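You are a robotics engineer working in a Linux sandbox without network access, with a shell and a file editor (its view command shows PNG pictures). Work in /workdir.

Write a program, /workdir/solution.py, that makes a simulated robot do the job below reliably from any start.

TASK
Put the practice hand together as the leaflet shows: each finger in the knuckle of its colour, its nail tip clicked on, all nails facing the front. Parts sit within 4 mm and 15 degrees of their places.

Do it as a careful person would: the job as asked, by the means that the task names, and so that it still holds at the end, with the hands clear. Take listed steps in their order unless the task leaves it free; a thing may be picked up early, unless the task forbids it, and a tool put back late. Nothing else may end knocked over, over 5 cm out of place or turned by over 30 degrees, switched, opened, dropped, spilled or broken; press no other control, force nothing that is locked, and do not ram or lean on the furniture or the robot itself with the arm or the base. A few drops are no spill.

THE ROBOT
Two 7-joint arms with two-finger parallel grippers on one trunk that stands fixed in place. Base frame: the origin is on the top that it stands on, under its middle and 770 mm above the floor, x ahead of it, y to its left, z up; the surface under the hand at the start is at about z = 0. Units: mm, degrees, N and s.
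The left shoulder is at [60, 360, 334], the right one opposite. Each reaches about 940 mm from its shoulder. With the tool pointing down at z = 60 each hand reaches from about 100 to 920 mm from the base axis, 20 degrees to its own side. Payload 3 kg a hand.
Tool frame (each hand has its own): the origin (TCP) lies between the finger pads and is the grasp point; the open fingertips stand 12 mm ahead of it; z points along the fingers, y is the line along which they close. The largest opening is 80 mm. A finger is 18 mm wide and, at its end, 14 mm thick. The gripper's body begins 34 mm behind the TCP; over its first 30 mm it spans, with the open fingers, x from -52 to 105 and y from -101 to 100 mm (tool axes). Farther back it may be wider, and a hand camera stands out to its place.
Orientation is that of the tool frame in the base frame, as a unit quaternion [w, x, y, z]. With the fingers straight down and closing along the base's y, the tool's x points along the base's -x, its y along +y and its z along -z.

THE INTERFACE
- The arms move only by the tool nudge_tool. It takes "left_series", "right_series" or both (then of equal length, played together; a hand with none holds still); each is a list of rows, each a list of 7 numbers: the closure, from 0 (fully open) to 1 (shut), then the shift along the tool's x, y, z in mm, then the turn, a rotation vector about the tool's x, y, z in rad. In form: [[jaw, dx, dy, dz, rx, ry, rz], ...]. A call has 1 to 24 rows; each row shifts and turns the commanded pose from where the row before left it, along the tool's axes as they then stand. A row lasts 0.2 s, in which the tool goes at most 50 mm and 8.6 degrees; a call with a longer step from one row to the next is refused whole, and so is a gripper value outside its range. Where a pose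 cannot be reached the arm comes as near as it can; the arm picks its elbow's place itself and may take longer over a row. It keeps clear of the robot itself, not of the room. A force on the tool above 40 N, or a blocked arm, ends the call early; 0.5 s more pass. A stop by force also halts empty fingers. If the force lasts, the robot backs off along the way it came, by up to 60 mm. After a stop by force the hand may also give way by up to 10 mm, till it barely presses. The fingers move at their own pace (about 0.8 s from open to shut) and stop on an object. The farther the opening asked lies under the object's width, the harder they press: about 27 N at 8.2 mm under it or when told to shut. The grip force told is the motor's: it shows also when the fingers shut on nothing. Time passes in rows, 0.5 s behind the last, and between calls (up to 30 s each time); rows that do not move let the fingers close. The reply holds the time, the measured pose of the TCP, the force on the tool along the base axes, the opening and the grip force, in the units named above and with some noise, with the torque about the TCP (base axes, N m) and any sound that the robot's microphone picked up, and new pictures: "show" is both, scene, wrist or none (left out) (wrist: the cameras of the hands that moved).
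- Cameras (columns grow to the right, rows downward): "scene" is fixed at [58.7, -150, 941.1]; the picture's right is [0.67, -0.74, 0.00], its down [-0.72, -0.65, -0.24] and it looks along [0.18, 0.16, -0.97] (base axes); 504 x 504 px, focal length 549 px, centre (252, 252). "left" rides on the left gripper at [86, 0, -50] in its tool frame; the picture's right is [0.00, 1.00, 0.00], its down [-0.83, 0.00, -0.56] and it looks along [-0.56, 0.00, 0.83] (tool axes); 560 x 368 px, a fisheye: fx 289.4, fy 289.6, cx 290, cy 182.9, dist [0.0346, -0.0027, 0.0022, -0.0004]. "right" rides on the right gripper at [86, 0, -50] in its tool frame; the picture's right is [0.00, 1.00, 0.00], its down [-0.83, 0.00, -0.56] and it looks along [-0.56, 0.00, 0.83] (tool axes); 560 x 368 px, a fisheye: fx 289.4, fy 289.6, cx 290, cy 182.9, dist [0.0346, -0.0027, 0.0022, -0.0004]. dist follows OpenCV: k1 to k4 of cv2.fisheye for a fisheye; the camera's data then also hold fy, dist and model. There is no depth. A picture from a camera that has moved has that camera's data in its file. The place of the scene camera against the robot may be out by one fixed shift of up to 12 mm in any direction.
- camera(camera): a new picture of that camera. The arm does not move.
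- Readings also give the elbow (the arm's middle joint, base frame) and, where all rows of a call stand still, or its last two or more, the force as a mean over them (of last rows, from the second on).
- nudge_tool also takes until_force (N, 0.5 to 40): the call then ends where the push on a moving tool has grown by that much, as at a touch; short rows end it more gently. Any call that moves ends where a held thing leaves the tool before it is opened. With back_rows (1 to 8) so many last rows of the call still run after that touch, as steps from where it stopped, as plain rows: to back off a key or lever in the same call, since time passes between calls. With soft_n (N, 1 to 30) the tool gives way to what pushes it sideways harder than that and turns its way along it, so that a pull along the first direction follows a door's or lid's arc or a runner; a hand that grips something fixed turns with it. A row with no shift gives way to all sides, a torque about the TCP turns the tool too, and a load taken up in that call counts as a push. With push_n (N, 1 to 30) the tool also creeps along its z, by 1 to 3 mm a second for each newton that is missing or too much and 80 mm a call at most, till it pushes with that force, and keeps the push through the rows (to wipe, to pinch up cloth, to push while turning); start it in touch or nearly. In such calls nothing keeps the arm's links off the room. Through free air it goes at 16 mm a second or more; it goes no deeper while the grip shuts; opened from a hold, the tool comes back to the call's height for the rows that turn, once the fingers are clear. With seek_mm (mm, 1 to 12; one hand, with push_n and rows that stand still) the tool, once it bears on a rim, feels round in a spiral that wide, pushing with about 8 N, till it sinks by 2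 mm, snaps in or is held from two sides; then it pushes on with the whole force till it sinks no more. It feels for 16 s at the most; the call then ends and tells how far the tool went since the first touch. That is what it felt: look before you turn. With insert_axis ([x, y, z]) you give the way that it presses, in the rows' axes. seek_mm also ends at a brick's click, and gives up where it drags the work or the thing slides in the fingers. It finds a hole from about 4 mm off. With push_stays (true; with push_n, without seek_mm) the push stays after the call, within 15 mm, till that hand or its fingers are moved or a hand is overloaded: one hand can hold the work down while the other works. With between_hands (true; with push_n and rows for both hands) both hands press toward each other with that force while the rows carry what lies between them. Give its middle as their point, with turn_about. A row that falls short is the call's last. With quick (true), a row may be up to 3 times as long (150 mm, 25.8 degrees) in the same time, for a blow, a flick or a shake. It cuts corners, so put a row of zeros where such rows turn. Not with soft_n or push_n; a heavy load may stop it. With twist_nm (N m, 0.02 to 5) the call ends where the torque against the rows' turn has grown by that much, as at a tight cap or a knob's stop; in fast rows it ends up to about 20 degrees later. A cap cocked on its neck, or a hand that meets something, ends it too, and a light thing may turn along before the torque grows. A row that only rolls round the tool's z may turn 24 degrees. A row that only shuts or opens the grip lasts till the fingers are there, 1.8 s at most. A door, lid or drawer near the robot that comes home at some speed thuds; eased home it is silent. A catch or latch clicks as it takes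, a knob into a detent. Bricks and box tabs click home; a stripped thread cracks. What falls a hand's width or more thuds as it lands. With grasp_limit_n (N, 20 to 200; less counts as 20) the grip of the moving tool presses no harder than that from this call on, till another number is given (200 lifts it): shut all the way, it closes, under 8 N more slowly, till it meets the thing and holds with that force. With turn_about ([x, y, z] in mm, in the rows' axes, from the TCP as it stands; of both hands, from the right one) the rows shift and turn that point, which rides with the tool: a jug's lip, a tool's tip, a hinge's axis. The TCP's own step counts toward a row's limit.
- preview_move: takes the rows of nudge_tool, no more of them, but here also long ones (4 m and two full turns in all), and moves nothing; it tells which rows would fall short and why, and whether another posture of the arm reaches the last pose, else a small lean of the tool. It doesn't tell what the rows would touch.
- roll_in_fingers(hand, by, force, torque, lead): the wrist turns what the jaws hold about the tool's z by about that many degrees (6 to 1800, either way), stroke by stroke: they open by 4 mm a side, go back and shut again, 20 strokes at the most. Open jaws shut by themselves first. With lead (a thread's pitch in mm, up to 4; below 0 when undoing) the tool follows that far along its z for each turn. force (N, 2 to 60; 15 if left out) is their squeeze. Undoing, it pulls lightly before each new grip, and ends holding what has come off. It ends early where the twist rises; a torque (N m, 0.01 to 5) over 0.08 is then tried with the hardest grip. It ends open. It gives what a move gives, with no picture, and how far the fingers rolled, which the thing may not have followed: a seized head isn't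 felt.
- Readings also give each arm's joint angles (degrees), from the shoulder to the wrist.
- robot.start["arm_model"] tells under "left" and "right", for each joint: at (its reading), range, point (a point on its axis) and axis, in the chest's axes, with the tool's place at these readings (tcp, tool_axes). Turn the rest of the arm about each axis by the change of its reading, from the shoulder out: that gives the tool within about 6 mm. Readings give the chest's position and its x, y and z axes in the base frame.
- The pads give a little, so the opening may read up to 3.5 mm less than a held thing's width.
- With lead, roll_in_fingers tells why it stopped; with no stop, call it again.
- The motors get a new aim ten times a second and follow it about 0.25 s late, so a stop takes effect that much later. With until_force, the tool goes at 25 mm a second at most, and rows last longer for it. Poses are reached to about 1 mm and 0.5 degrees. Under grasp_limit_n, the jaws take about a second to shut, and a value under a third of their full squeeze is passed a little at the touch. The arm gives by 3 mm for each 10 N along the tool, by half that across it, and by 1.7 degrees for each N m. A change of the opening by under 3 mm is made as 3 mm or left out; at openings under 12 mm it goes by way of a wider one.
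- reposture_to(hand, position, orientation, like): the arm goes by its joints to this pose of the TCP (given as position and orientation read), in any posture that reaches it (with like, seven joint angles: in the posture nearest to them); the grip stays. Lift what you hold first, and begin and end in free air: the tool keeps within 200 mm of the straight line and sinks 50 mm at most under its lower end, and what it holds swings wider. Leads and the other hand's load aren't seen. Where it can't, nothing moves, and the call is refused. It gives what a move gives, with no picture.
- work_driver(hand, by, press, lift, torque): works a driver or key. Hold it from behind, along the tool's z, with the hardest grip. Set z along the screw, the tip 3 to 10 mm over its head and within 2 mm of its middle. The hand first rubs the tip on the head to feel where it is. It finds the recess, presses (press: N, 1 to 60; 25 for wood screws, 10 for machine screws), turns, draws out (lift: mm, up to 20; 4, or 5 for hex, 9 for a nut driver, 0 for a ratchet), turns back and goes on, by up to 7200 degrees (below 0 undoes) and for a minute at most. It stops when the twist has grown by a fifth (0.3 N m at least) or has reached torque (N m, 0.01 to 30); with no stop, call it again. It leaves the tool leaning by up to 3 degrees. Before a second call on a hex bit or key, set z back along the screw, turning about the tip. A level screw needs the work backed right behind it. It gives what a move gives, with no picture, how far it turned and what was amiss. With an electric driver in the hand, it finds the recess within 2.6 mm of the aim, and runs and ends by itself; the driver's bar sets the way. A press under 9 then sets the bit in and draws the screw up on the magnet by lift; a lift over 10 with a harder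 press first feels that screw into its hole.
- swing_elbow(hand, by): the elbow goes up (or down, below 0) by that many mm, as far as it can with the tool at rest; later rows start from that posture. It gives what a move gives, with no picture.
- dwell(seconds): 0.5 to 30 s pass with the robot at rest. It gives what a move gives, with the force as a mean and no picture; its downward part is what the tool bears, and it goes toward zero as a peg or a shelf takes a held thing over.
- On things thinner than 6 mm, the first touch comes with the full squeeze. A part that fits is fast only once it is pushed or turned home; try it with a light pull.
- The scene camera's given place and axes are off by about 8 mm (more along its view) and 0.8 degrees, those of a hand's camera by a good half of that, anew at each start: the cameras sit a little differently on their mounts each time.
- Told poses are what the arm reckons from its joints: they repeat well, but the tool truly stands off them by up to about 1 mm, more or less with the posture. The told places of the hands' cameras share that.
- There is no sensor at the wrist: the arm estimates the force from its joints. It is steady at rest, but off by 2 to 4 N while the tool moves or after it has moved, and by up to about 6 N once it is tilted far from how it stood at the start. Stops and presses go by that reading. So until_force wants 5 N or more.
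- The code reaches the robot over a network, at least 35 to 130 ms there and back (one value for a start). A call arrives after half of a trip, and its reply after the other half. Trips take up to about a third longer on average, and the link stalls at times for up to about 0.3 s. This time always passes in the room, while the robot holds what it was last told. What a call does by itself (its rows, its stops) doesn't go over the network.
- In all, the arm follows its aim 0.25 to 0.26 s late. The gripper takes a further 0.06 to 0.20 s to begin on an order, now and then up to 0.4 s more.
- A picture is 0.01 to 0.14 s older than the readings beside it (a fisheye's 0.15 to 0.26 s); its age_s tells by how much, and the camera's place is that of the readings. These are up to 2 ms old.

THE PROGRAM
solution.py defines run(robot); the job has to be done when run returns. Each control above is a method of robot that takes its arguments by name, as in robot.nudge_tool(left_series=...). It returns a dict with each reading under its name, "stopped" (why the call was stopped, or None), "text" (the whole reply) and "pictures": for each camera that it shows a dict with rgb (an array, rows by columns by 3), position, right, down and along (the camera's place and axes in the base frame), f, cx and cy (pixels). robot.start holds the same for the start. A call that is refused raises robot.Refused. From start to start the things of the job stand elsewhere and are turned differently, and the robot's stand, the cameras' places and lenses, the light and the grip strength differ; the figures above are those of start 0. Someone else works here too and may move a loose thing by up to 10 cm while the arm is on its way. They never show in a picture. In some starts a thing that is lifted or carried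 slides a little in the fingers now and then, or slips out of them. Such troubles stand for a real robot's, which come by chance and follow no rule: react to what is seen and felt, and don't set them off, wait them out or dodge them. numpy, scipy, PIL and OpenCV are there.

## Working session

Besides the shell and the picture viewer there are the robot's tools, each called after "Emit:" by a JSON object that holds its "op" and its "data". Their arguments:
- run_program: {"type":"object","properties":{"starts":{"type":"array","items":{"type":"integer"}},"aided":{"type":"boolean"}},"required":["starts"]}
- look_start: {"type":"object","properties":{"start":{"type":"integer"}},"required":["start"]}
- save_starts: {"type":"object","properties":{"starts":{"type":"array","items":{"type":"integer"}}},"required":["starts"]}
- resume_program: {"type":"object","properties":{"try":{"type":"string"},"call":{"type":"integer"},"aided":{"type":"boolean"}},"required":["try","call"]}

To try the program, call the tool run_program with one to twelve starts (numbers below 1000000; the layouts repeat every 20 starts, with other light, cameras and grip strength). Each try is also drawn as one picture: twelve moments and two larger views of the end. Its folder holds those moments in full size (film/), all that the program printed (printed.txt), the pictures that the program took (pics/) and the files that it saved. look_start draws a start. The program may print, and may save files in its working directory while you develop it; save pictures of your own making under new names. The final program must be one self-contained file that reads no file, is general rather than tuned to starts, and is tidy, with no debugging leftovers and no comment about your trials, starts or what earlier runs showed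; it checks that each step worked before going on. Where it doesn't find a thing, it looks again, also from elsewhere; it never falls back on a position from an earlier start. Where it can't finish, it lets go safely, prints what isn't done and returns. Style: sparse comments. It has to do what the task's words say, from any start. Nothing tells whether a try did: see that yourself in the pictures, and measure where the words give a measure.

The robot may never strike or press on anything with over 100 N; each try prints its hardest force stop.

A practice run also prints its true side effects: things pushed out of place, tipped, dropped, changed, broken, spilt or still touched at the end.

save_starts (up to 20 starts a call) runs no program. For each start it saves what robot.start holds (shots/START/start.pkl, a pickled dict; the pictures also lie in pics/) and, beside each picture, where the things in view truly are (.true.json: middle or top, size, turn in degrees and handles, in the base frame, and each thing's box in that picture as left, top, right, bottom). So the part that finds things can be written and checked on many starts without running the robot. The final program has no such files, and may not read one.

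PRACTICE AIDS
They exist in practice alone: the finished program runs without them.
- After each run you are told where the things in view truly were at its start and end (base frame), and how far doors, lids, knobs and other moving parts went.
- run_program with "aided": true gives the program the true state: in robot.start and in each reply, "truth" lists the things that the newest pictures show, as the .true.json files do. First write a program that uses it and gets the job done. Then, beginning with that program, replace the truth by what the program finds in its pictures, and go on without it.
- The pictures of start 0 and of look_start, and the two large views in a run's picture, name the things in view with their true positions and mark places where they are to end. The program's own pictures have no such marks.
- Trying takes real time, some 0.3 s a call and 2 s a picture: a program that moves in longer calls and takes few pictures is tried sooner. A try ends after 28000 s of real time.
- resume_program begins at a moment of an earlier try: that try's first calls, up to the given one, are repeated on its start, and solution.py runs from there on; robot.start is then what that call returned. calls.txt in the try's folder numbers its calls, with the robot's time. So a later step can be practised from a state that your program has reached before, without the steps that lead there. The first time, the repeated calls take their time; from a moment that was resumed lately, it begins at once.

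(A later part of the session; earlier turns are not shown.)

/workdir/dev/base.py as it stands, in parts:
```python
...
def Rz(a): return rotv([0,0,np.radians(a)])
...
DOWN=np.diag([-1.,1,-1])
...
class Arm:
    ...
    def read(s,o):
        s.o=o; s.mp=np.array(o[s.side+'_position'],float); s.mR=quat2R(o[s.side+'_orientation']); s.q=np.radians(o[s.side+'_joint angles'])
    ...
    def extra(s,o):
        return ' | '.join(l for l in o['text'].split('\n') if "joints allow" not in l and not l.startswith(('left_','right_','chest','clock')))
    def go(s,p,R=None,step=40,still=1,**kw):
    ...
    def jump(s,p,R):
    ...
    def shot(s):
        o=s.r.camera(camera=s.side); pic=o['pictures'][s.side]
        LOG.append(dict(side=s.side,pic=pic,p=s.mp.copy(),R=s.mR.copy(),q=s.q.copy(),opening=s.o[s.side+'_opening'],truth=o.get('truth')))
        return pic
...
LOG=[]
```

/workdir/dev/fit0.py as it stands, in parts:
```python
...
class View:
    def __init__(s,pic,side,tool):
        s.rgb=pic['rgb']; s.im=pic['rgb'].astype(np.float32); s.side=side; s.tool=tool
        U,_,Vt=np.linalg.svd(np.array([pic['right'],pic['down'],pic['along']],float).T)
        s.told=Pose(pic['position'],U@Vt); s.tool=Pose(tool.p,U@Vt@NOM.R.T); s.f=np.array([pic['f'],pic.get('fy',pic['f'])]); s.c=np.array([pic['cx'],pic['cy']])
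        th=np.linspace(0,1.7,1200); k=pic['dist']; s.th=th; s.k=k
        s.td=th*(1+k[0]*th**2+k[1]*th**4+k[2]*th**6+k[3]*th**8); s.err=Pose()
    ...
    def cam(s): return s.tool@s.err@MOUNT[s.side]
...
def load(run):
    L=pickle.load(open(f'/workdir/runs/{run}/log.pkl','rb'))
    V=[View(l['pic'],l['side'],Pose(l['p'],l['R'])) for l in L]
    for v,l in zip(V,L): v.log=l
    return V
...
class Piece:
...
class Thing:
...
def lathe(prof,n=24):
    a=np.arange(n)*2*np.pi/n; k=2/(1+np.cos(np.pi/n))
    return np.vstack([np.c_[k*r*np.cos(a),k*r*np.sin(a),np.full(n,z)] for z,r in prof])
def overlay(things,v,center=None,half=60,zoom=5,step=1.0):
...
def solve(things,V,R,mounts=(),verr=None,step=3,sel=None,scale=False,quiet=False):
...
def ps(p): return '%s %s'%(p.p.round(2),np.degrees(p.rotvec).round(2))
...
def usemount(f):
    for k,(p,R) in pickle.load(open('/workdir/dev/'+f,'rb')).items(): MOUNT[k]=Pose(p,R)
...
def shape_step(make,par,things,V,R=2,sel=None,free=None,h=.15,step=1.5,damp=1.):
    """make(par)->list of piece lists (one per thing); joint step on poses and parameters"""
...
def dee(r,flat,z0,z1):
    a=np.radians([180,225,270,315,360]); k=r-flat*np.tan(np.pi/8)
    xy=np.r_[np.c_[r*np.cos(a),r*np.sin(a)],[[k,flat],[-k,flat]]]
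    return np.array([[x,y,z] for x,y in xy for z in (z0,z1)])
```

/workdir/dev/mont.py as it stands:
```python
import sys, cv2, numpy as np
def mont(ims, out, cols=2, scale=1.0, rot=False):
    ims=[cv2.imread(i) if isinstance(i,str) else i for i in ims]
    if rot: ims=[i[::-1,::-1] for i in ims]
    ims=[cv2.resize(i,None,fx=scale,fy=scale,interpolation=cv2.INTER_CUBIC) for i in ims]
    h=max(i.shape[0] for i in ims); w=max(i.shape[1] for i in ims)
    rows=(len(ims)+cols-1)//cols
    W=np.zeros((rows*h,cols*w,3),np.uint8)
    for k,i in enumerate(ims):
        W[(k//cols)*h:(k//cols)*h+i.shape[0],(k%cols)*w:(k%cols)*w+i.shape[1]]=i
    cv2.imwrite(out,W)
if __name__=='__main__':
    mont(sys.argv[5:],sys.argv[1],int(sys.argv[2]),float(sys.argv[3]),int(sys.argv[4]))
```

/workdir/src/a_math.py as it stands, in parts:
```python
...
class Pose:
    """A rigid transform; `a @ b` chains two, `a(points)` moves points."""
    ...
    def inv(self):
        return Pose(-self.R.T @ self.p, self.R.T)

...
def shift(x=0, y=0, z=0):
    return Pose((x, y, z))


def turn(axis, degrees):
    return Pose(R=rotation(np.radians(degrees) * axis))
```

View /workdir/v/a.png

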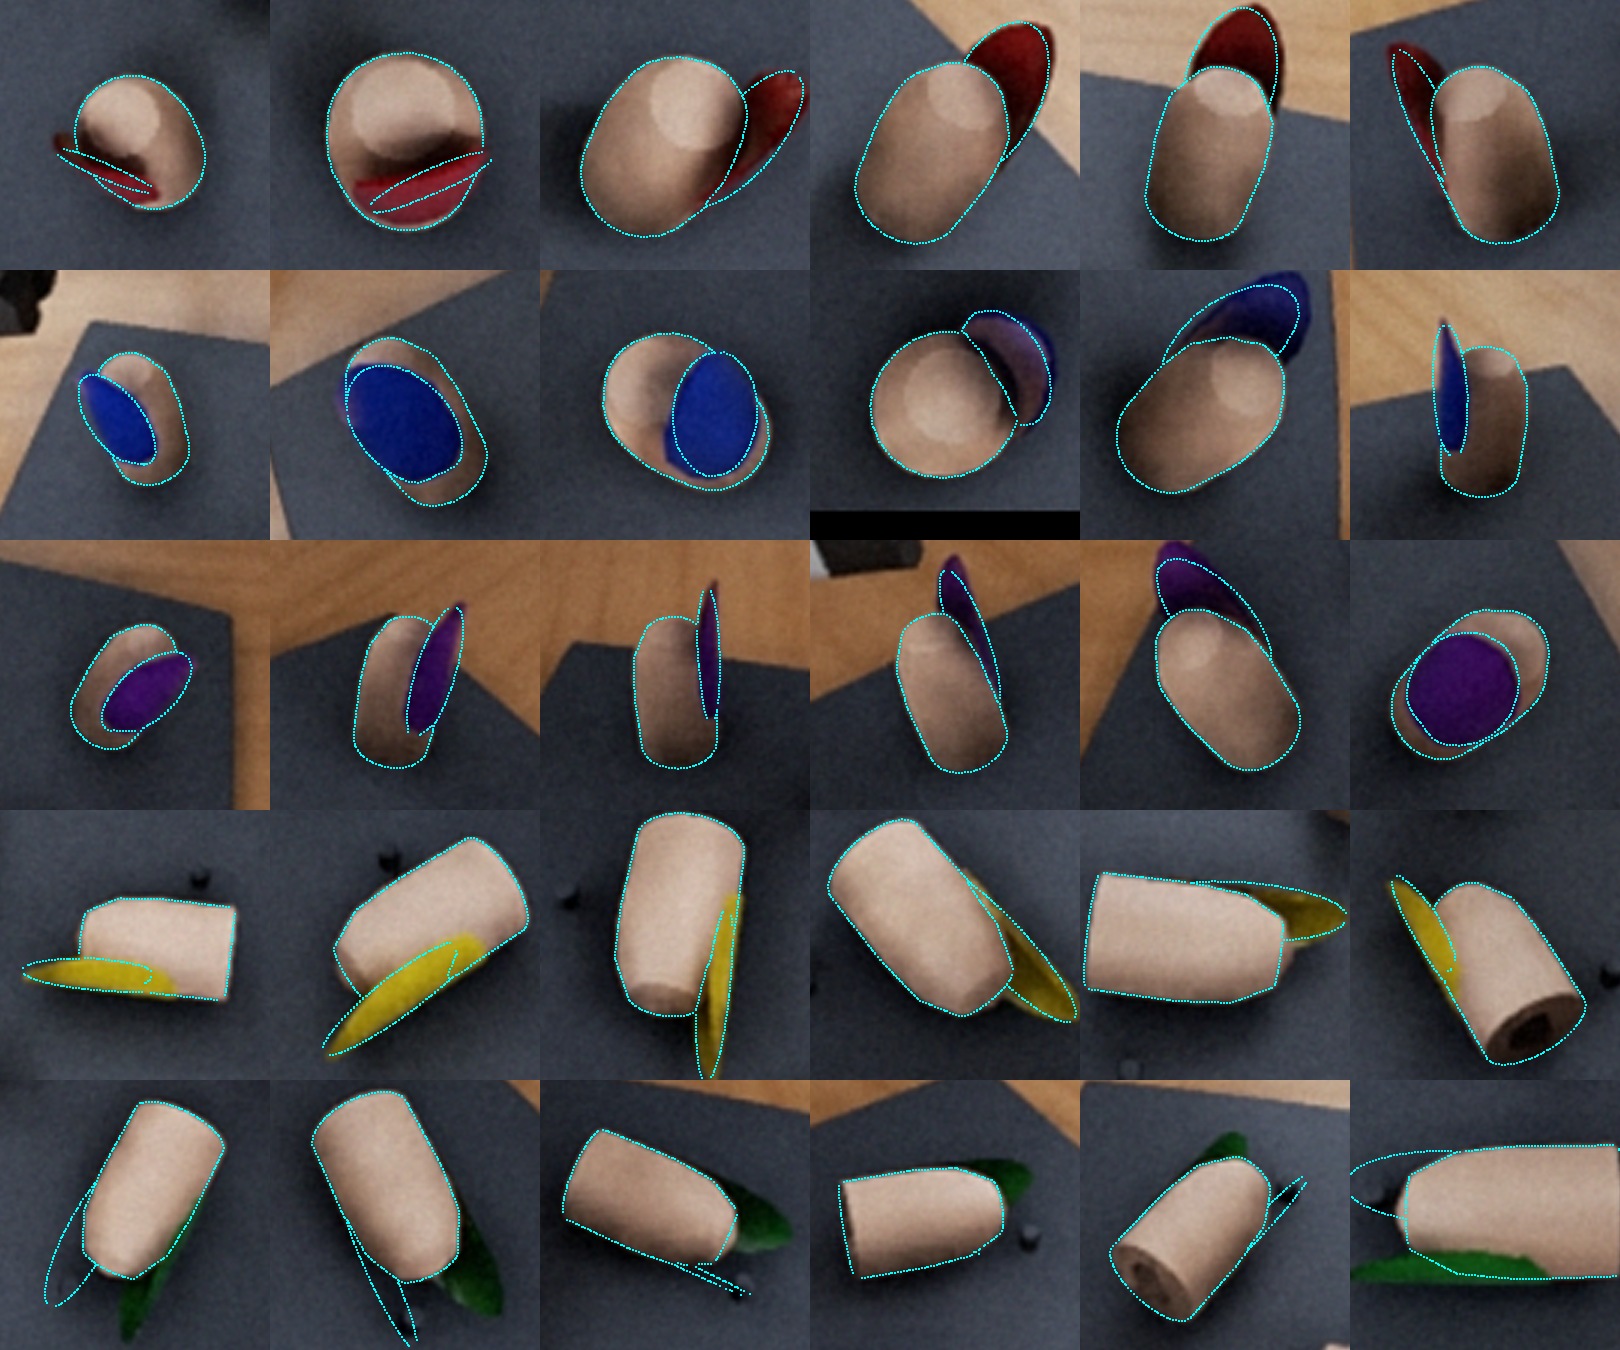

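```bash
cd /workdir/dev; python3 - <<'EOF'
s=open('fit0.py').read()
s=s.replace("s.im=pic['rgb'].astype(np.float32);","s.im=pic['rgb'].astype(np.float32)@np.array([[.5,.5,.5],[1.8,-1.8,0],[.8,.8,-1.6]],np.float32).T;")
open('fit0.py','w').write(s)
EOF
cat > t.py <<'EOF'
exec(open('/workdir/dev/fit0.py').read())
V=load('004_start0'); usemount('mount0.pkl')
def tip(p,n,lab):
    r=p['r'+n]; k=r/8.5
    pts=[]
    for i,z in enumerate((p['z0'],11,18,26,33,p['zt'])):
        w,f,e=p['w%d'%i]*k,r+p['f%d'%i],r+p['e%d'%i]*k
        pts+=[(w*s,-(f+(e-f)*s*s),z) for s in np.linspace(-1,1,7)]
    return [Piece(2,lathe([(0,r),(14,r+p['d1']),(p['z2'],r+p['d2']*k),(p['z3'],r+p['d3']*k)])),Piece(lab,np.array(pts))]
Tr={'red':(249,-212,-118,9.4),'blue':(318.5,-200.4,-111,8.3),'purple':(293.7,-308,-89,7.7),'yellow':(287,-240,167,8.7),'green':(245,-278,-127,8.85)}
par=dict(d1=.2,z2=22,d2=-.4,z3=27.7,d3=-3.3,z0=6,zt=38,w0=3,w1=6,w2=7,w3=6.5,w4=4,w5=.7,f0=.5,f1=.8,f2=.8,f3=.5,f4=0,f5=-.5,e0=0,e1=-2,e2=-2.8,e3=-2.8,e4=-1.8,e5=-.8)
T=[]
for n,(x,y,yaw,r) in Tr.items():
    par['r'+n]=r
    if n in('yellow','green'):
        h={'yellow':82,'green':148}[n]
        pose=shift(x,y,22.4)@turn(Z,h)@turn(Y,90)@turn(Z,180+10 if n=='yellow' else -10)@shift(z=-19)
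        sig=(3,3,3,.1,.1,.5)
    else: pose=shift(x,y,12.9)@turn(Z,yaw); sig=(3,3,.05,.002,.002,.3)
    T.append(Thing(n,tip(par,n,5),pose,sig))
vs=V[26:]
for R in (8,5,3,2): solve(T,vs,R,quiet=True,step=1.5)
for i in range(4): shape_step(lambda p:[tip(p,n,5) for n in Tr],par,T,vs,R=3 if i==0 else 2,step=2)
ims=[]
for t in T:
    print(t.name,ps(t.pose),t.pose.R[:,1],t.pose.R[:,2])
    ims+=[overlay([t],V[i],t.pose([0,0,18]),45,3) for i in (26,27,28,29,30,34)]
mont(ims,'/workdir/v/a.png',6,1)
EOF
time python3 t.py
```

```text
mad 0.455 {'d1': 0.27, 'z2': 21.95, 'd2': -0.43, 'z3': 27.74, 'd3': -3.39, 'z0': 7.22, 'zt': 37.75, 'w0': 2.51, 'w1': 6.48, 'w2': 7.31, 'w3': 7.32, 'w4': 4.95, 'w5': 0.63, 'f0': 0.06, 'f1': 0.53, 'f2': 0.5, 'f3': 0.64, 'f4': 0.59, 'f5': -0.35, 'e0': -0.1, 'e1': -2.01, 'e2': -3.24, 'e3': -2.98, 'e4': -1.53, 'e5': -0.53, 'rred': 9.52, 'rblue': 8.33, 'rpurple': 7.8, 'ryellow': 8.64, 'rgreen': 8.71}
mad 0.371 {'d1': 0.32, 'z2': 21.96, 'd2': -0.43, 'z3': 27.71, 'd3': -3.36, 'z0': 7.85, 'zt': 37.71, 'w0': 2.57, 'w1': 6.51, 'w2': 7.52, 'w3': 7.29, 'w4': 5.48, 'w5': 0.67, 'f0': 0.08, 'f1': 0.51, 'f2': 0.19, 'f3': 0.64, 'f4': 0.71, 'f5': -0.35, 'e0': 0.12, 'e1': -2.13, 'e2': -3.22, 'e3': -3.0, 'e4': -1.45, 'e5': -0.39, 'rred': 9.5, 'rblue': 8.32, 'rpurple': 7.79, 'ryellow': 8.62, 'rgreen': 8.69}
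mad 0.359 {'d1': 0.32, 'z2': 21.94, 'd2': -0.43, 'z3': 27.7, 'd3': -3.34, 'z0': 8.37, 'zt': 37.86, 'w0': 2.66, 'w1': 6.67, 'w2': 7.38, 'w3': 7.27, 'w4': 5.73, 'w5': 0.75, 'f0': 0.27, 'f1': 0.53, 'f2': 0.19, 'f3': 0.6, 'f4': 0.63, 'f5': -0.53, 'e0': 0.06, 'e1': -2.09, 'e2': -3.34, 'e3': -2.99, 'e4': -1.33, 'e5': -0.29, 'rred': 9.49, 'rblue': 8.31, 'rpurple': 7.8, 'ryellow': 8.62, 'rgreen': 8.69}
mad 0.362 {'d1': 0.32, 'z2': 21.91, 'd2': -0.42, 'z3': 27.69, 'd3': -3.32, 'z0': 8.76, 'zt': 38.06, 'w0': 2.84, 'w1': 6.63, 'w2': 7.54, 'w3': 7.16, 'w4': 5.83, 'w5': 1.06, 'f0': 0.4, 'f1': 0.5, 'f2': 0.19, 'f3': 0.32, 'f4': 0.61, 'f5': -0.29, 'e0': 0.11, 'e1': -2.17, 'e2': -3.2, 'e3': -3.1, 'e4': -1.25, 'e5': -0.13, 'rred': 9.5, 'rblue': 8.31, 'rpurple': 7.8, 'ryellow': 8.62, 'rgreen': 8.69}
red [ 248.75 -212.12   12.91] [   0.01   -0.02 -118.34] [ 0.88 -0.47  0.  ] [-0.  0.  1.]
blue [ 318.52 -200.36   12.91] [   0.01    0.02 -111.25] [ 0.93 -0.36 -0.  ] [ 0. -0.  1.]
purple [ 293.67 -307.94   12.91] [  0.    -0.02 -89.1 ] [1.   0.02 0.  ] [-0.  0.  1.]
yellow [ 284.55 -258.94   22.42] [-71.04 -75.03 -82.31] [ 0.97 -0.13  0.19] [ 0.14  0.99 -0.02]
green [ 262.18 -287.64   22.5 ] [ 106.7   -68.32 -125.21] [-0.44 -0.71  0.56] [-0.85  0.52 -0.01]
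real	0m11.990s
user	0m13.384s
sys	0m0.116s
```

View /workdir/v/a.png

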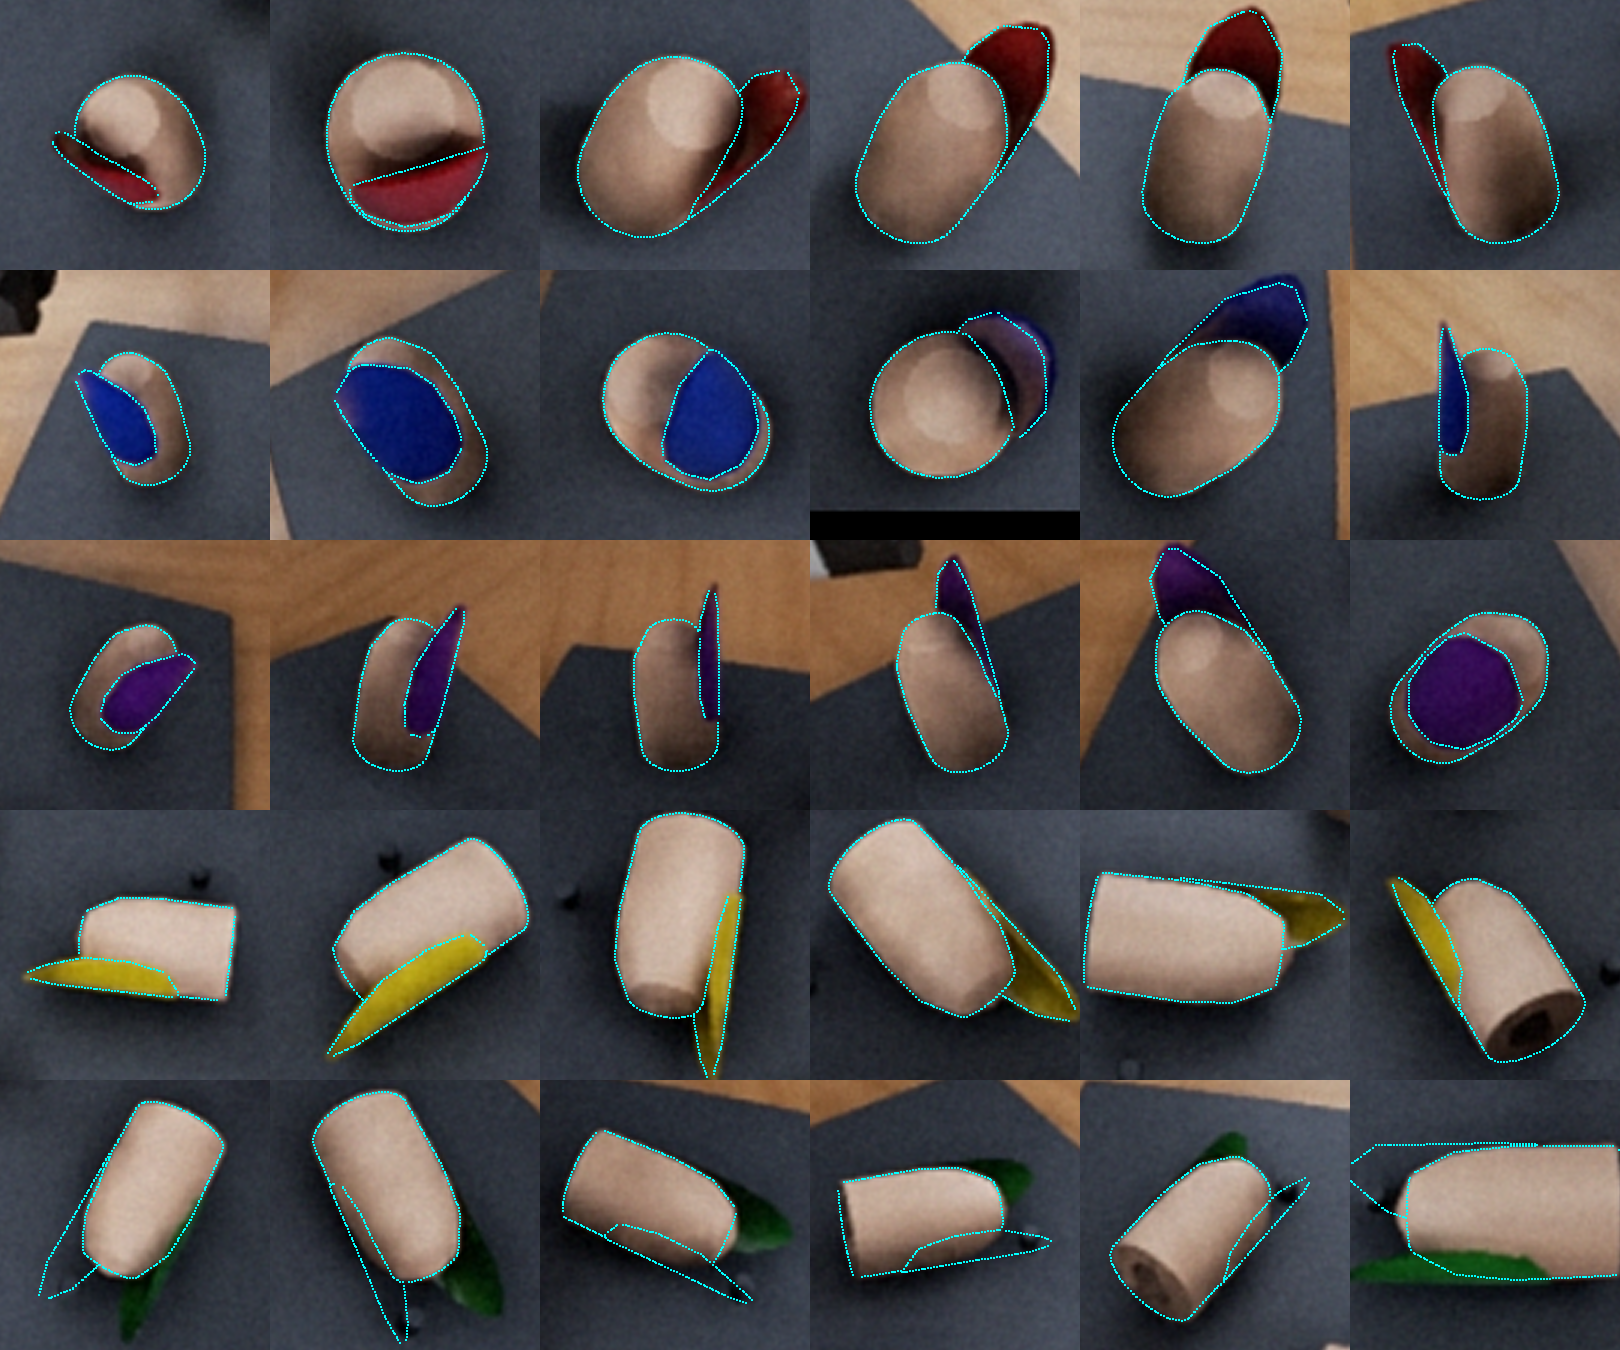

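```bash
cd /workdir/dev; cat > t.py <<'EOF'
exec(open('/workdir/dev/fit0.py').read())
V=load('004_start0'); V5=load('005_start0'); usemount('mount0.pkl')
def fin(p,n,lab):
    r=p['r'+n]; L=p['L'+n]; zb=L*p['zb']/50
    return [Piece(2,lathe([(0,r),(zb-L*p['zc']/50,r+p['dc'])])),Piece(2,lathe([(zb-L*p['zc']/50,r+p['dc']),(zb,r+p['db']),(zb+L*p['zd']/50,r+p['dd']),(L,r+p['dt'])])),
            Piece(lab,lathe([(p['g0'],r+p['dg']),(p['g1'],r+p['dg'])])),Piece(3,dee(p['pr'],p['pf'],L,L+p['ph']))]
Tr={'thumb':(354,272,-91,10,25.5),'index':(329,164,-123,9,47.5),'middle':(284,260,-95,9.2,57.5),'ring':(341,218,-78,8.9,51.5),'little':(272,205,-113,8.2,35)}
par=dict(zb=27,zc=8,dc=-.1,db=.3,zd=8,dd=-.4,dt=-1,g0=.5,g1=4.5,dg=.4,pr=4,pf=2.2,ph=8)
T=[]
for n,(x,y,yaw,r,L) in Tr.items():
    par['r'+n]=r; par['L'+n]=L
    T.append(Thing(n,fin(par,n,5),shift(x,y,19.8)@turn(Z,yaw),(3,3,.03,.005,.005,.005)))
vs=V[17:26]+V5[:1]
for R in (5,3,2): solve(T,vs,R,quiet=True,step=1.5)
for i in range(4): shape_step(lambda p:[fin(p,n,5) for n in Tr],par,T,vs,R=3 if i==0 else 2,step=2,sel=lambda o,v:v.cam.p[2]>0)
ims=[]
for t in T:
    print(t.name,ps(t.pose))
    ims+=[overlay([t],V[i],t.pose([0,0,par['L'+t.name]*.7]),67,2) for i in (17,19,21,22,23,25)]
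mont(ims,'/workdir/v/a.png',6,1)
H=shift(256,20.3,0)@turn(Z,-91.2)
K={'thumb':(-64,90,-32,11.4),'index':(-36,127,-8,10.2),'middle':(-11,131,0,10.3),'ring':(14,128,5,10),'little':(38,119,14,9.5)}
def kn(p,n,lab):
    r=p['r'+n]; p=dict(p)
    eq=ConvexHull(dee(p['hr'],p['hf'],-.1,1)).equations
    def paint(P): return np.where((P@eq[:,:3].T+eq[:,3]).max(1)<0,1,2)
    return [Piece(2,lathe([(-16,r+p['d']),(0,r)]),paint),Piece(lab,lathe([(p['g0'],r+p['dg']),(p['g1'],r+p['dg'])]))]
par=dict(hr=6,hf=3.1,d=-.3,g0=-4.5,g1=-.6,dg=.35)
for n in K: par['r'+n]=K[n][3]
T=[Thing(n,kn(par,n,4+i),H@shift(x,0,z)@turn(Y,a),(3,3,3,.001,.1,.1)) for i,(n,(x,z,a,r)) in enumerate(K.items())]
def sel(o,v): 
    z=np.zeros(len(o['P']))
    for i,t in enumerate(T): z[o['who']==i]=t.pose.inv(o['P'][o['who']==i])[:,2]
    return (z>-15)&(o['lo']!=0)|((z>-15)&(o['li']!=1))
for i in range(3): shape_step(lambda p:[kn(p,n,4+i) for i,n in enumerate(K)],par,T,V[:17],sel=sel,step=2)
for t in T: print(t.name,ps(H.inv@t.pose))
EOF
time python3 t.py
```

```text
mad 0.689 {'zb': 27.13, 'zc': 7.83, 'dc': 0.2, 'db': 0.55, 'zd': 8.0, 'dd': -0.4, 'dt': -0.83, 'g0': 1.18, 'g1': 5.13, 'dg': -0.07, 'pr': 4.39, 'pf': 2.22, 'ph': 8.21, 'rthumb': 10.31, 'Lthumb': 24.73, 'rindex': 9.27, 'Lindex': 47.02, 'rmiddle': 9.34, 'Lmiddle': 56.78, 'rring': 8.89, 'Lring': 50.94, 'rlittle': 8.33, 'Llittle': 35.06}
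mad 0.346 {'zb': 27.2, 'zc': 7.68, 'dc': 0.51, 'db': 0.79, 'zd': 8.0, 'dd': -0.4, 'dt': -0.55, 'g0': 1.18, 'g1': 5.13, 'dg': 0.0, 'pr': 4.39, 'pf': 2.2, 'ph': 8.33, 'rthumb': 10.04, 'Lthumb': 24.5, 'rindex': 8.98, 'Lindex': 47.01, 'rmiddle': 9.1, 'Lmiddle': 56.68, 'rring': 8.68, 'Lring': 50.77, 'rlittle': 8.13, 'Llittle': 34.96}
mad 0.329 {'zb': 27.32, 'zc': 7.94, 'dc': 0.7, 'db': 0.92, 'zd': 8.0, 'dd': -0.4, 'dt': -0.4, 'g0': 1.18, 'g1': 5.13, 'dg': 0.13, 'pr': 4.37, 'pf': 2.19, 'ph': 8.45, 'rthumb': 9.92, 'Lthumb': 24.36, 'rindex': 8.84, 'Lindex': 46.88, 'rmiddle': 8.97, 'Lmiddle': 56.58, 'rring': 8.55, 'Lring': 50.68, 'rlittle': 8.0, 'Llittle': 34.89}
mad 0.323 {'zb': 27.32, 'zc': 8.04, 'dc': 0.77, 'db': 0.97, 'zd': 8.0, 'dd': -0.4, 'dt': -0.33, 'g0': 1.16, 'g1': 5.13, 'dg': 0.22, 'pr': 4.35, 'pf': 2.19, 'ph': 8.53, 'rthumb': 9.85, 'Lthumb': 24.34, 'rindex': 8.75, 'Lindex': 46.85, 'rmiddle': 8.92, 'Lmiddle': 56.49, 'rring': 8.51, 'Lring': 50.61, 'rlittle': 7.94, 'Llittle': 34.81}
thumb [353.4  271.28  19.8 ] [ -0.07   0.02 -91.  ]
index [328.85 164.44  19.8 ] [  -0.03    0.03 -123.01]
middle [284.23 259.62  19.8 ] [  0.09   0.08 -95.01]
ring [341.16 217.81  19.8 ] [ -0.03  -0.07 -78.  ]
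little [271.69 205.09  19.8 ] [   0.05   -0.04 -113.  ]
mad 0.487 {'hr': 5.94, 'hf': 3.0, 'd': 0.04, 'g0': -4.63, 'g1': -0.81, 'dg': 0.14, 'rthumb': 11.32, 'rindex': 10.2, 'rmiddle': 10.39, 'rring': 9.97, 'rlittle': 9.47}
mad 0.355 {'hr': 5.93, 'hf': 3.0, 'd': 0.16, 'g0': -4.79, 'g1': -1.02, 'dg': 0.09, 'rthumb': 11.27, 'rindex': 10.16, 'rmiddle': 10.36, 'rring': 9.98, 'rlittle': 9.42}
mad 0.345 {'hr': 5.93, 'hf': 3.0, 'd': 0.16, 'g0': -4.79, 'g1': -1.1, 'dg': 0.11, 'rthumb': 11.26, 'rindex': 10.19, 'rmiddle': 10.35, 'rring': 9.95, 'rlittle': 9.4}
thumb [-63.59   0.23  90.42] [  0.02 -33.05  -0.08]
index [-35.74   0.14 127.43] [ 0.06 -8.04 -0.78]
middle [-10.92  -0.06 131.35] [ 0.    0.2  -0.06]
ring [ 14.    -0.21 128.29] [-0.01  5.66 -0.18]
little [ 38.    -0.34 119.18] [-0.08 14.1  -0.63]
real	0m16.365s
user	0m17.556s
sys	0m0.156s
```

View /workdir/v/a.png

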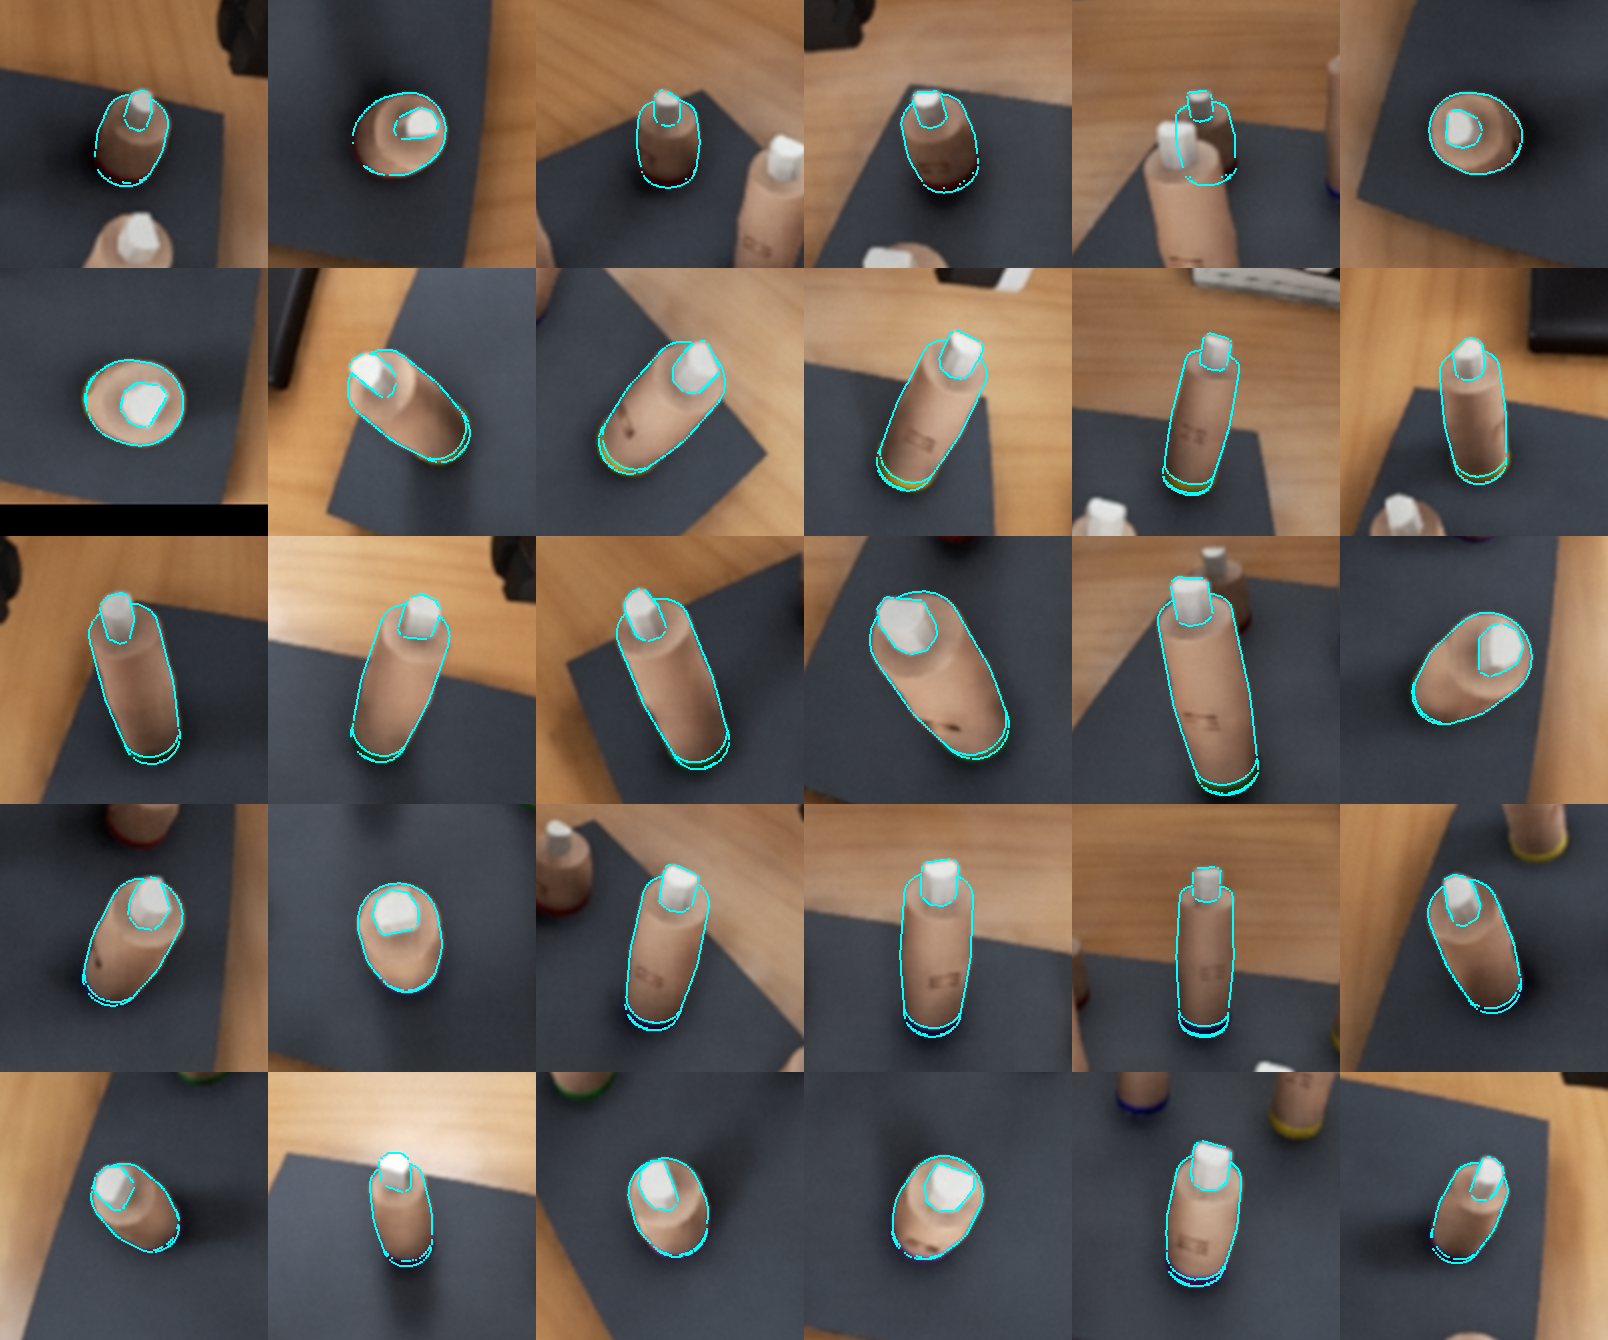

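```bash
cd /workdir
cat > dev/e4.py <<'EOF'
def grip(A,w,**kw):
    A.jaw=float(np.clip(1-w/80,0,1))
    o=A.r.nudge_tool(**{A.side+'_series':[[A.jaw,0,0,0,0,0,0]]*3},**kw); A.read(o)
    print('grip',w,o[A.side+'_opening'],o[A.side+'_finger_force'],o[A.side+'_force'],A.extra(o))
def goto(A,P,**kw):
    o=A.go(P.p,P.R,**kw)
    return o
def run(robot):
    L=Arm(robot,'left'); R=Arm(robot,'right')
    L.go(L.p+[0,0,120]); R.go(R.p+[0,0,100])
    L.jump([300,520,520],Rz(30)@DOWN)
    F=shift(284.2,259.6,20)@turn(Z,-95); G=shift(z=55)@turn(Z,180-11.25)@turn(Y,180)
    g=F@G
    R.jump(g.p+[0,0,250],g.R); grip(R,32)
    goto(R,g@shift(z=-30)); goto(R,g,step=15); R.shot(); grip(R,0); R.shot()
    goto(R,g@shift(z=-30),step=10); goto(R,g@shift(z=-180)); R.shot()
    S=shift(256,20.3,0)@turn(Z,-91.3)@shift(-11,0,131)
    goto(R,S@shift(z=60)@G); R.shot()
    for dx,dy,da in ((1.5,0,0),(1,0,0),(.6,0,0),(-1,0,0),(-.6,0,0),(0,1,0),(0,.6,0),(0,-1,0),(0,-.6,0),(0,0,10),(0,0,5),(0,0,-5),(0,0,0)):
        O=S@shift(dx,dy)@turn(Z,da)
        goto(R,O@shift(z=17)@G)
        P=O@shift(z=7)@G
        o=goto(R,P,step=1.5,still=0,until_force=6)
        print('TEST',dx,dy,da,(S.inv@Pose(R.mp,R.mR)@G.inv).p.round(1),o['right_force'],o['stopped'])
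        R.p=R.mp.copy()
        goto(R,O@shift(z=19)@G)
    R.shot()
    goto(R,S@shift(z=7)@G,step=2,until_force=8)
    for z in (5,4,3,2,1,0,-1,-2,-3,-4,-5,-6,-7,-8):
        o=goto(R,S@shift(z=z)@G,still=2)
        print('PUSH',z,(S.inv@Pose(R.mp,R.mR)@G.inv).p.round(1),o['right_force'],R.extra(o))
    R.shot()
    goto(R,S@shift(z=0)@G); goto(R,S@shift(z=2)@G); goto(R,S@shift(z=0)@G)
    grip(R,32); R.shot(); goto(R,S@shift(z=40)@G); R.shot()
    pickle.dump(LOG,open('log.pkl','wb'))
EOF
cat dev/base.py src/a_math.py dev/e4.py > solution.py
```

```text
(no output)
```

Emit:
{"op": "run_program", "data": {"starts": [0]}}

```text
start 0: the program ran to its end; ended at 92 s after 78 calls; force stops 0; side effects: none; picture: runs/006_start0/film.png
truly, at the start (base frame, mm): practice hand middle [256.0, 20.0, 66.0], turned -91.0 degrees; practice thumb middle [354.0, 272.0, 29.0], turned -91.0 degrees; practice index finger middle [329.0, 164.0, 40.0], turned -123.0 degrees; practice middle finger middle [284.0, 260.0, 45.0], turned -95.0 degrees; practice ring finger middle [341.0, 218.0, 42.0], turned -78.0 degrees; practice little finger middle [272.0, 205.0, 34.0], turned -113.0 degrees; red nail tip middle [249.0, -212.0, 31.0], turned -118.0 degrees; yellow nail tip middle [287.0, -240.0, 20.0], turned 167.0 degrees; green nail tip middle [245.0, -278.0, 21.0], turned -127.0 degrees; blue nail tip middle [318.0, -201.0, 31.0], turned -111.0 degrees; purple nail tip middle [293.0, -308.0, 31.0], turned -89.0 degrees; practice hand leaflet middle [597.0, -126.0, 133.0], turned -103.0 degrees; nail tip board middle [277.0, -248.0, 9.0], turned -103.0 degrees; finger block middle [312.0, 225.0, 10.0], turned -103.0 degrees
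truly, at the end (base frame, mm): practice hand middle [256.0, 20.0, 66.0], turned -91.0 degrees; practice thumb middle [354.0, 272.0, 29.0], turned -91.0 degrees; practice index finger middle [329.0, 164.0, 40.0], turned -123.0 degrees; practice middle finger middle [256.0, 31.0, 156.0], turned -89.0 degrees; practice ring finger middle [341.0, 218.0, 42.0], turned -78.0 degrees; practice little finger middle [272.0, 205.0, 34.0], turned -113.0 degrees; red nail tip middle [249.0, -212.0, 31.0], turned -118.0 degrees; blue nail tip middle [318.0, -201.0, 31.0], turned -111.0 degrees; finger block middle [312.0, 225.0, 10.0], turned -103.0 degrees; nail tip board middle [277.0, -248.0, 9.0], turned -103.0 degrees; practice hand leaflet middle [597.0, -126.0, 133.0], turned -103.0 degrees
 -0.1] [0.   0.   0.27] [51.9, -4.9, 11.7, 148.5, 1.6, 36.3, -15.0] [0.1, -0.1, -1.2] 
PUSH 2 [ 0.4 -0.   1.9] [0.1, -0.1, -1.2] 
76.3 right go [256.2  31.3 187. ] err [-0.  -0.4  1. ] [0.   0.   0.27] [51.9, -4.9, 11.7, 148.5, 1.6, 36.3, -15.0] [0.1, -0.1, -1.2] 
PUSH 1 [ 0.4 -0.   2. ] [0.1, -0.1, -1.2] 
77.4 right go [256.2  31.3 186. ] err [ 0.2 -0.2  0.3] [0.   0.   0.27] [51.8, -4.7, 11.7, 148.5, 1.6, 36.0, -15.0] [-0.1, 0.2, -0.7] 
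PUSH 0 [0.2 0.2 0.3] [-0.1, 0.2, -0.7] 
78.5 right go [256.2  31.3 185. ] err [ 0.2 -0.3  0.5] [0.   0.   0.27] [51.8, -4.5, 11.7, 148.6, 1.5, 35.9, -15.0] [0.4, -0.6, -0.5] 
PUSH -1 [ 0.3  0.2 -0.5] [0.4, -0.6, -0.5] 
79.7 right go [256.2  31.3 184. ] err [ 0.3 -0.2  1.5] [-0.07  0.09  0.27] [51.8, -4.5, 11.7, 148.5, 1.5, 36.0, -14.9] [0.2, -1.2, 1.8] 
PUSH -2 [ 0.3  0.2 -0.5] [0.2, -1.2, 1.8] 
80.8 right go [256.2  31.3 183. ] err [0.3 0.  2.5] [-0.07  0.09  0.27] [51.8, -4.5, 11.7, 148.5, 1.5, 36.0, -14.9] [-0.1, -1.8, 4.1] 
PUSH -3 [ 0.1  0.2 -0.5] [-0.1, -1.8, 4.1] 
82.0 right go [256.2  31.3 182. ] err [0.4 0.1 3.5] [-0.07  0.09  0.27] [51.8, -4.4, 11.7, 148.4, 1.5, 36.0, -14.9] [-0.7, -2.7, 6.7] 
PUSH -4 [-0.   0.3 -0.5] [-0.7, -2.7, 6.7] 
83.1 right go [256.2  31.3 181. ] err [0.3 0.1 4.5] [ 0.16 -0.02  0.27] [51.8, -4.5, 11.7, 148.5, 1.5, 35.8, -14.9] [0.7, -1.9, 8.4] 
PUSH -5 [-0.1  0.4 -0.5] [0.7, -1.9, 8.4] 
84.2 right go [256.2  31.3 180. ] err [0.4 0.4 5.7] [ 0.07 -0.09  0.27] [51.8, -4.5, 11.7, 148.5, 1.5, 35.7, -14.9] [-0.5, -2.6, 10.7] 
PUSH -6 [-0.5  0.4 -0.3] [-0.5, -2.6, 10.7] 
85.4 right go [256.2  31.3 179. ] err [0.4 0.5 6.6] [ 0.07 -0.09  0.27] [51.8, -4.5, 11.7, 148.5, 1.5, 35.7, -14.9] [-0.6, -3.0, 13.1] 
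PUSH -7 [-0.6  0.4 -0.4] [-0.6, -3.0, 13.1] 
86.5 right go [256.2  31.3 178. ] err [0.4 0.6 7.6] [ 0.07 -0.09  0.27] [51.8, -4.4, 11.8, 148.5, 1.5, 35.7, -14.8] [-1.0, -3.9, 15.6] 
PUSH -8 [-0.7  0.4 -0.4] [-1.0, -3.9, 15.6] 
87.5 right go [256.2  31.3 186. ] err [-0.   0.   0.1] [ 0.07 -0.09  0.27] [51.8, -4.7, 11.8, 148.6, 1.5, 35.8, -14.9] [2.1, 0.6, -1.7] 
88.5 right go [256.2  31.3 188. ] err [-0.1  0.2  0.2] [0.   0.   0.27] [51.8, -4.9, 11.8, 148.5, 1.6, 36.3, -15.0] [1.2, 0.8, -0.9] 
89.4 right go [256.2  31.3 186. ] err [-0.   0.   0.2] [0.   0.   0.27] [51.7, -4.6, 11.8, 148.5, 1.6, 36.0, -14.9] [1.6, -0.4, -1.0] 
grip 32 31.9 0.0 [1.3, -0.7, -1.0] 
91.9 right go [256.2  31.3 226. ] err [-0.1  0.   0.3] [-0.02 -0.16 -0.05] [51.8, -9.8, 11.8, 146.9, 2.9, 42.7, -16.3] [0.3, -0.4, -0.9]
```

```bash
cd /workdir; grep "TEST\|PUSH\|grip" $(ls -d runs/* | tail -1)/printed.txt | cut -c1-200
```

```text
grip 32 31.7 0.0 [1.0, -0.8, -0.5] 
grip 0 16.9 26.9 [0.5, 0.4, 0.3] 
TEST 1.5 0 0 [ 1.3 -0.3  7.1] [0.7, 0.3, -0.4] None
TEST 1 0 0 [1.4 0.1 6.8] [1.7, 0.4, -1.7] None
TEST 0.6 0 0 [ 0.9 -0.3  7.4] [1.0, -0.2, 0.3] None
TEST -1 0 0 [-1.3  0.4 13.5] [1.4, 0.4, 0.1] stopped in row 4 (right hand): the force on the tool changed by as much as was asked; the commanded pose now lies on the row's line, as far along as the to
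TEST -0.6 0 0 [-0.5  0.2 12.7] [0.8, -1.2, -0.2] stopped in row 6 (right hand): the force on the tool changed by as much as was asked; the commanded pose now lies on the row's line, as far along as th
TEST 0 1 0 [ 0.2  0.7 12.3] [-0.6, -0.9, 1.1] stopped in row 6 (right hand): the force on the tool changed by as much as was asked; the commanded pose now lies on the row's line, as far along as the t
TEST 0 0.6 0 [-0.1  0.7 12.2] [2.0, -0.6, 0.9] stopped in row 7 (right hand): the force on the tool changed by as much as was asked; the commanded pose now lies on the row's line, as far along as the 
TEST 0 -1 0 [ 0.1 -0.4 11.5] [0.7, -0.3, -2.0] stopped in row 7 (right hand): the force on the tool changed by as much as was asked; the commanded pose now lies on the row's line, as far along as the 
TEST 0 -0.6 0 [ 0.2 -0.7  8.2] [3.1, -0.9, 0.5] None
TEST 0 0 10 [-0.  -0.4 12. ] [1.1, -1.3, 0.0] stopped in row 7 (right hand): the force on the tool changed by as much as was asked; the commanded pose now lies on the row's line, as far along as the t
TEST 0 0 5 [ 0.4 -0.2 11.8] [0.8, -0.5, -0.4] stopped in row 7 (right hand): the force on the tool changed by as much as was asked; the commanded pose now lies on the row's line, as far along as the t
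TEST 0 0 -5 [-0.4  0.2 11.8] [0.0, 0.3, -0.5] stopped in row 7 (right hand): the force on the tool changed by as much as was asked; the commanded pose now lies on the row's line, as far along as the t
TEST 0 0 0 [0.6 0.1 6.8] [1.5, 0.9, -1.4] None
PUSH 5 [0.5 0.1 5.3] [0.8, 0.0, 0.2] 
PUSH 4 [ 0.6 -0.1  4.2] [0.5, -0.4, 1.0] 
PUSH 3 [0.5 0.1 3.2] [0.1, -0.2, 0.3] 
PUSH 2 [ 0.4 -0.   1.9] [0.1, -0.1, -1.2] 
PUSH 1 [ 0.4 -0.   2. ] [0.1, -0.1, -1.2] 
PUSH 0 [0.2 0.2 0.3] [-0.1, 0.2, -0.7] 
PUSH -1 [ 0.3  0.2 -0.5] [0.4, -0.6, -0.5] 
PUSH -2 [ 0.3  0.2 -0.5] [0.2, -1.2, 1.8] 
PUSH -3 [ 0.1  0.2 -0.5] [-0.1, -1.8, 4.1] 
PUSH -4 [-0.   0.3 -0.5] [-0.7, -2.7, 6.7] 
PUSH -5 [-0.1  0.4 -0.5] [0.7, -1.9, 8.4] 
PUSH -6 [-0.5  0.4 -0.3] [-0.5, -2.6, 10.7] 
PUSH -7 [-0.6  0.4 -0.4] [-0.6, -3.0, 13.1] 
PUSH -8 [-0.7  0.4 -0.4] [-1.0, -3.9, 15.6] 
grip 32 31.9 0.0 [1.3, -0.7, -1.0] 
```

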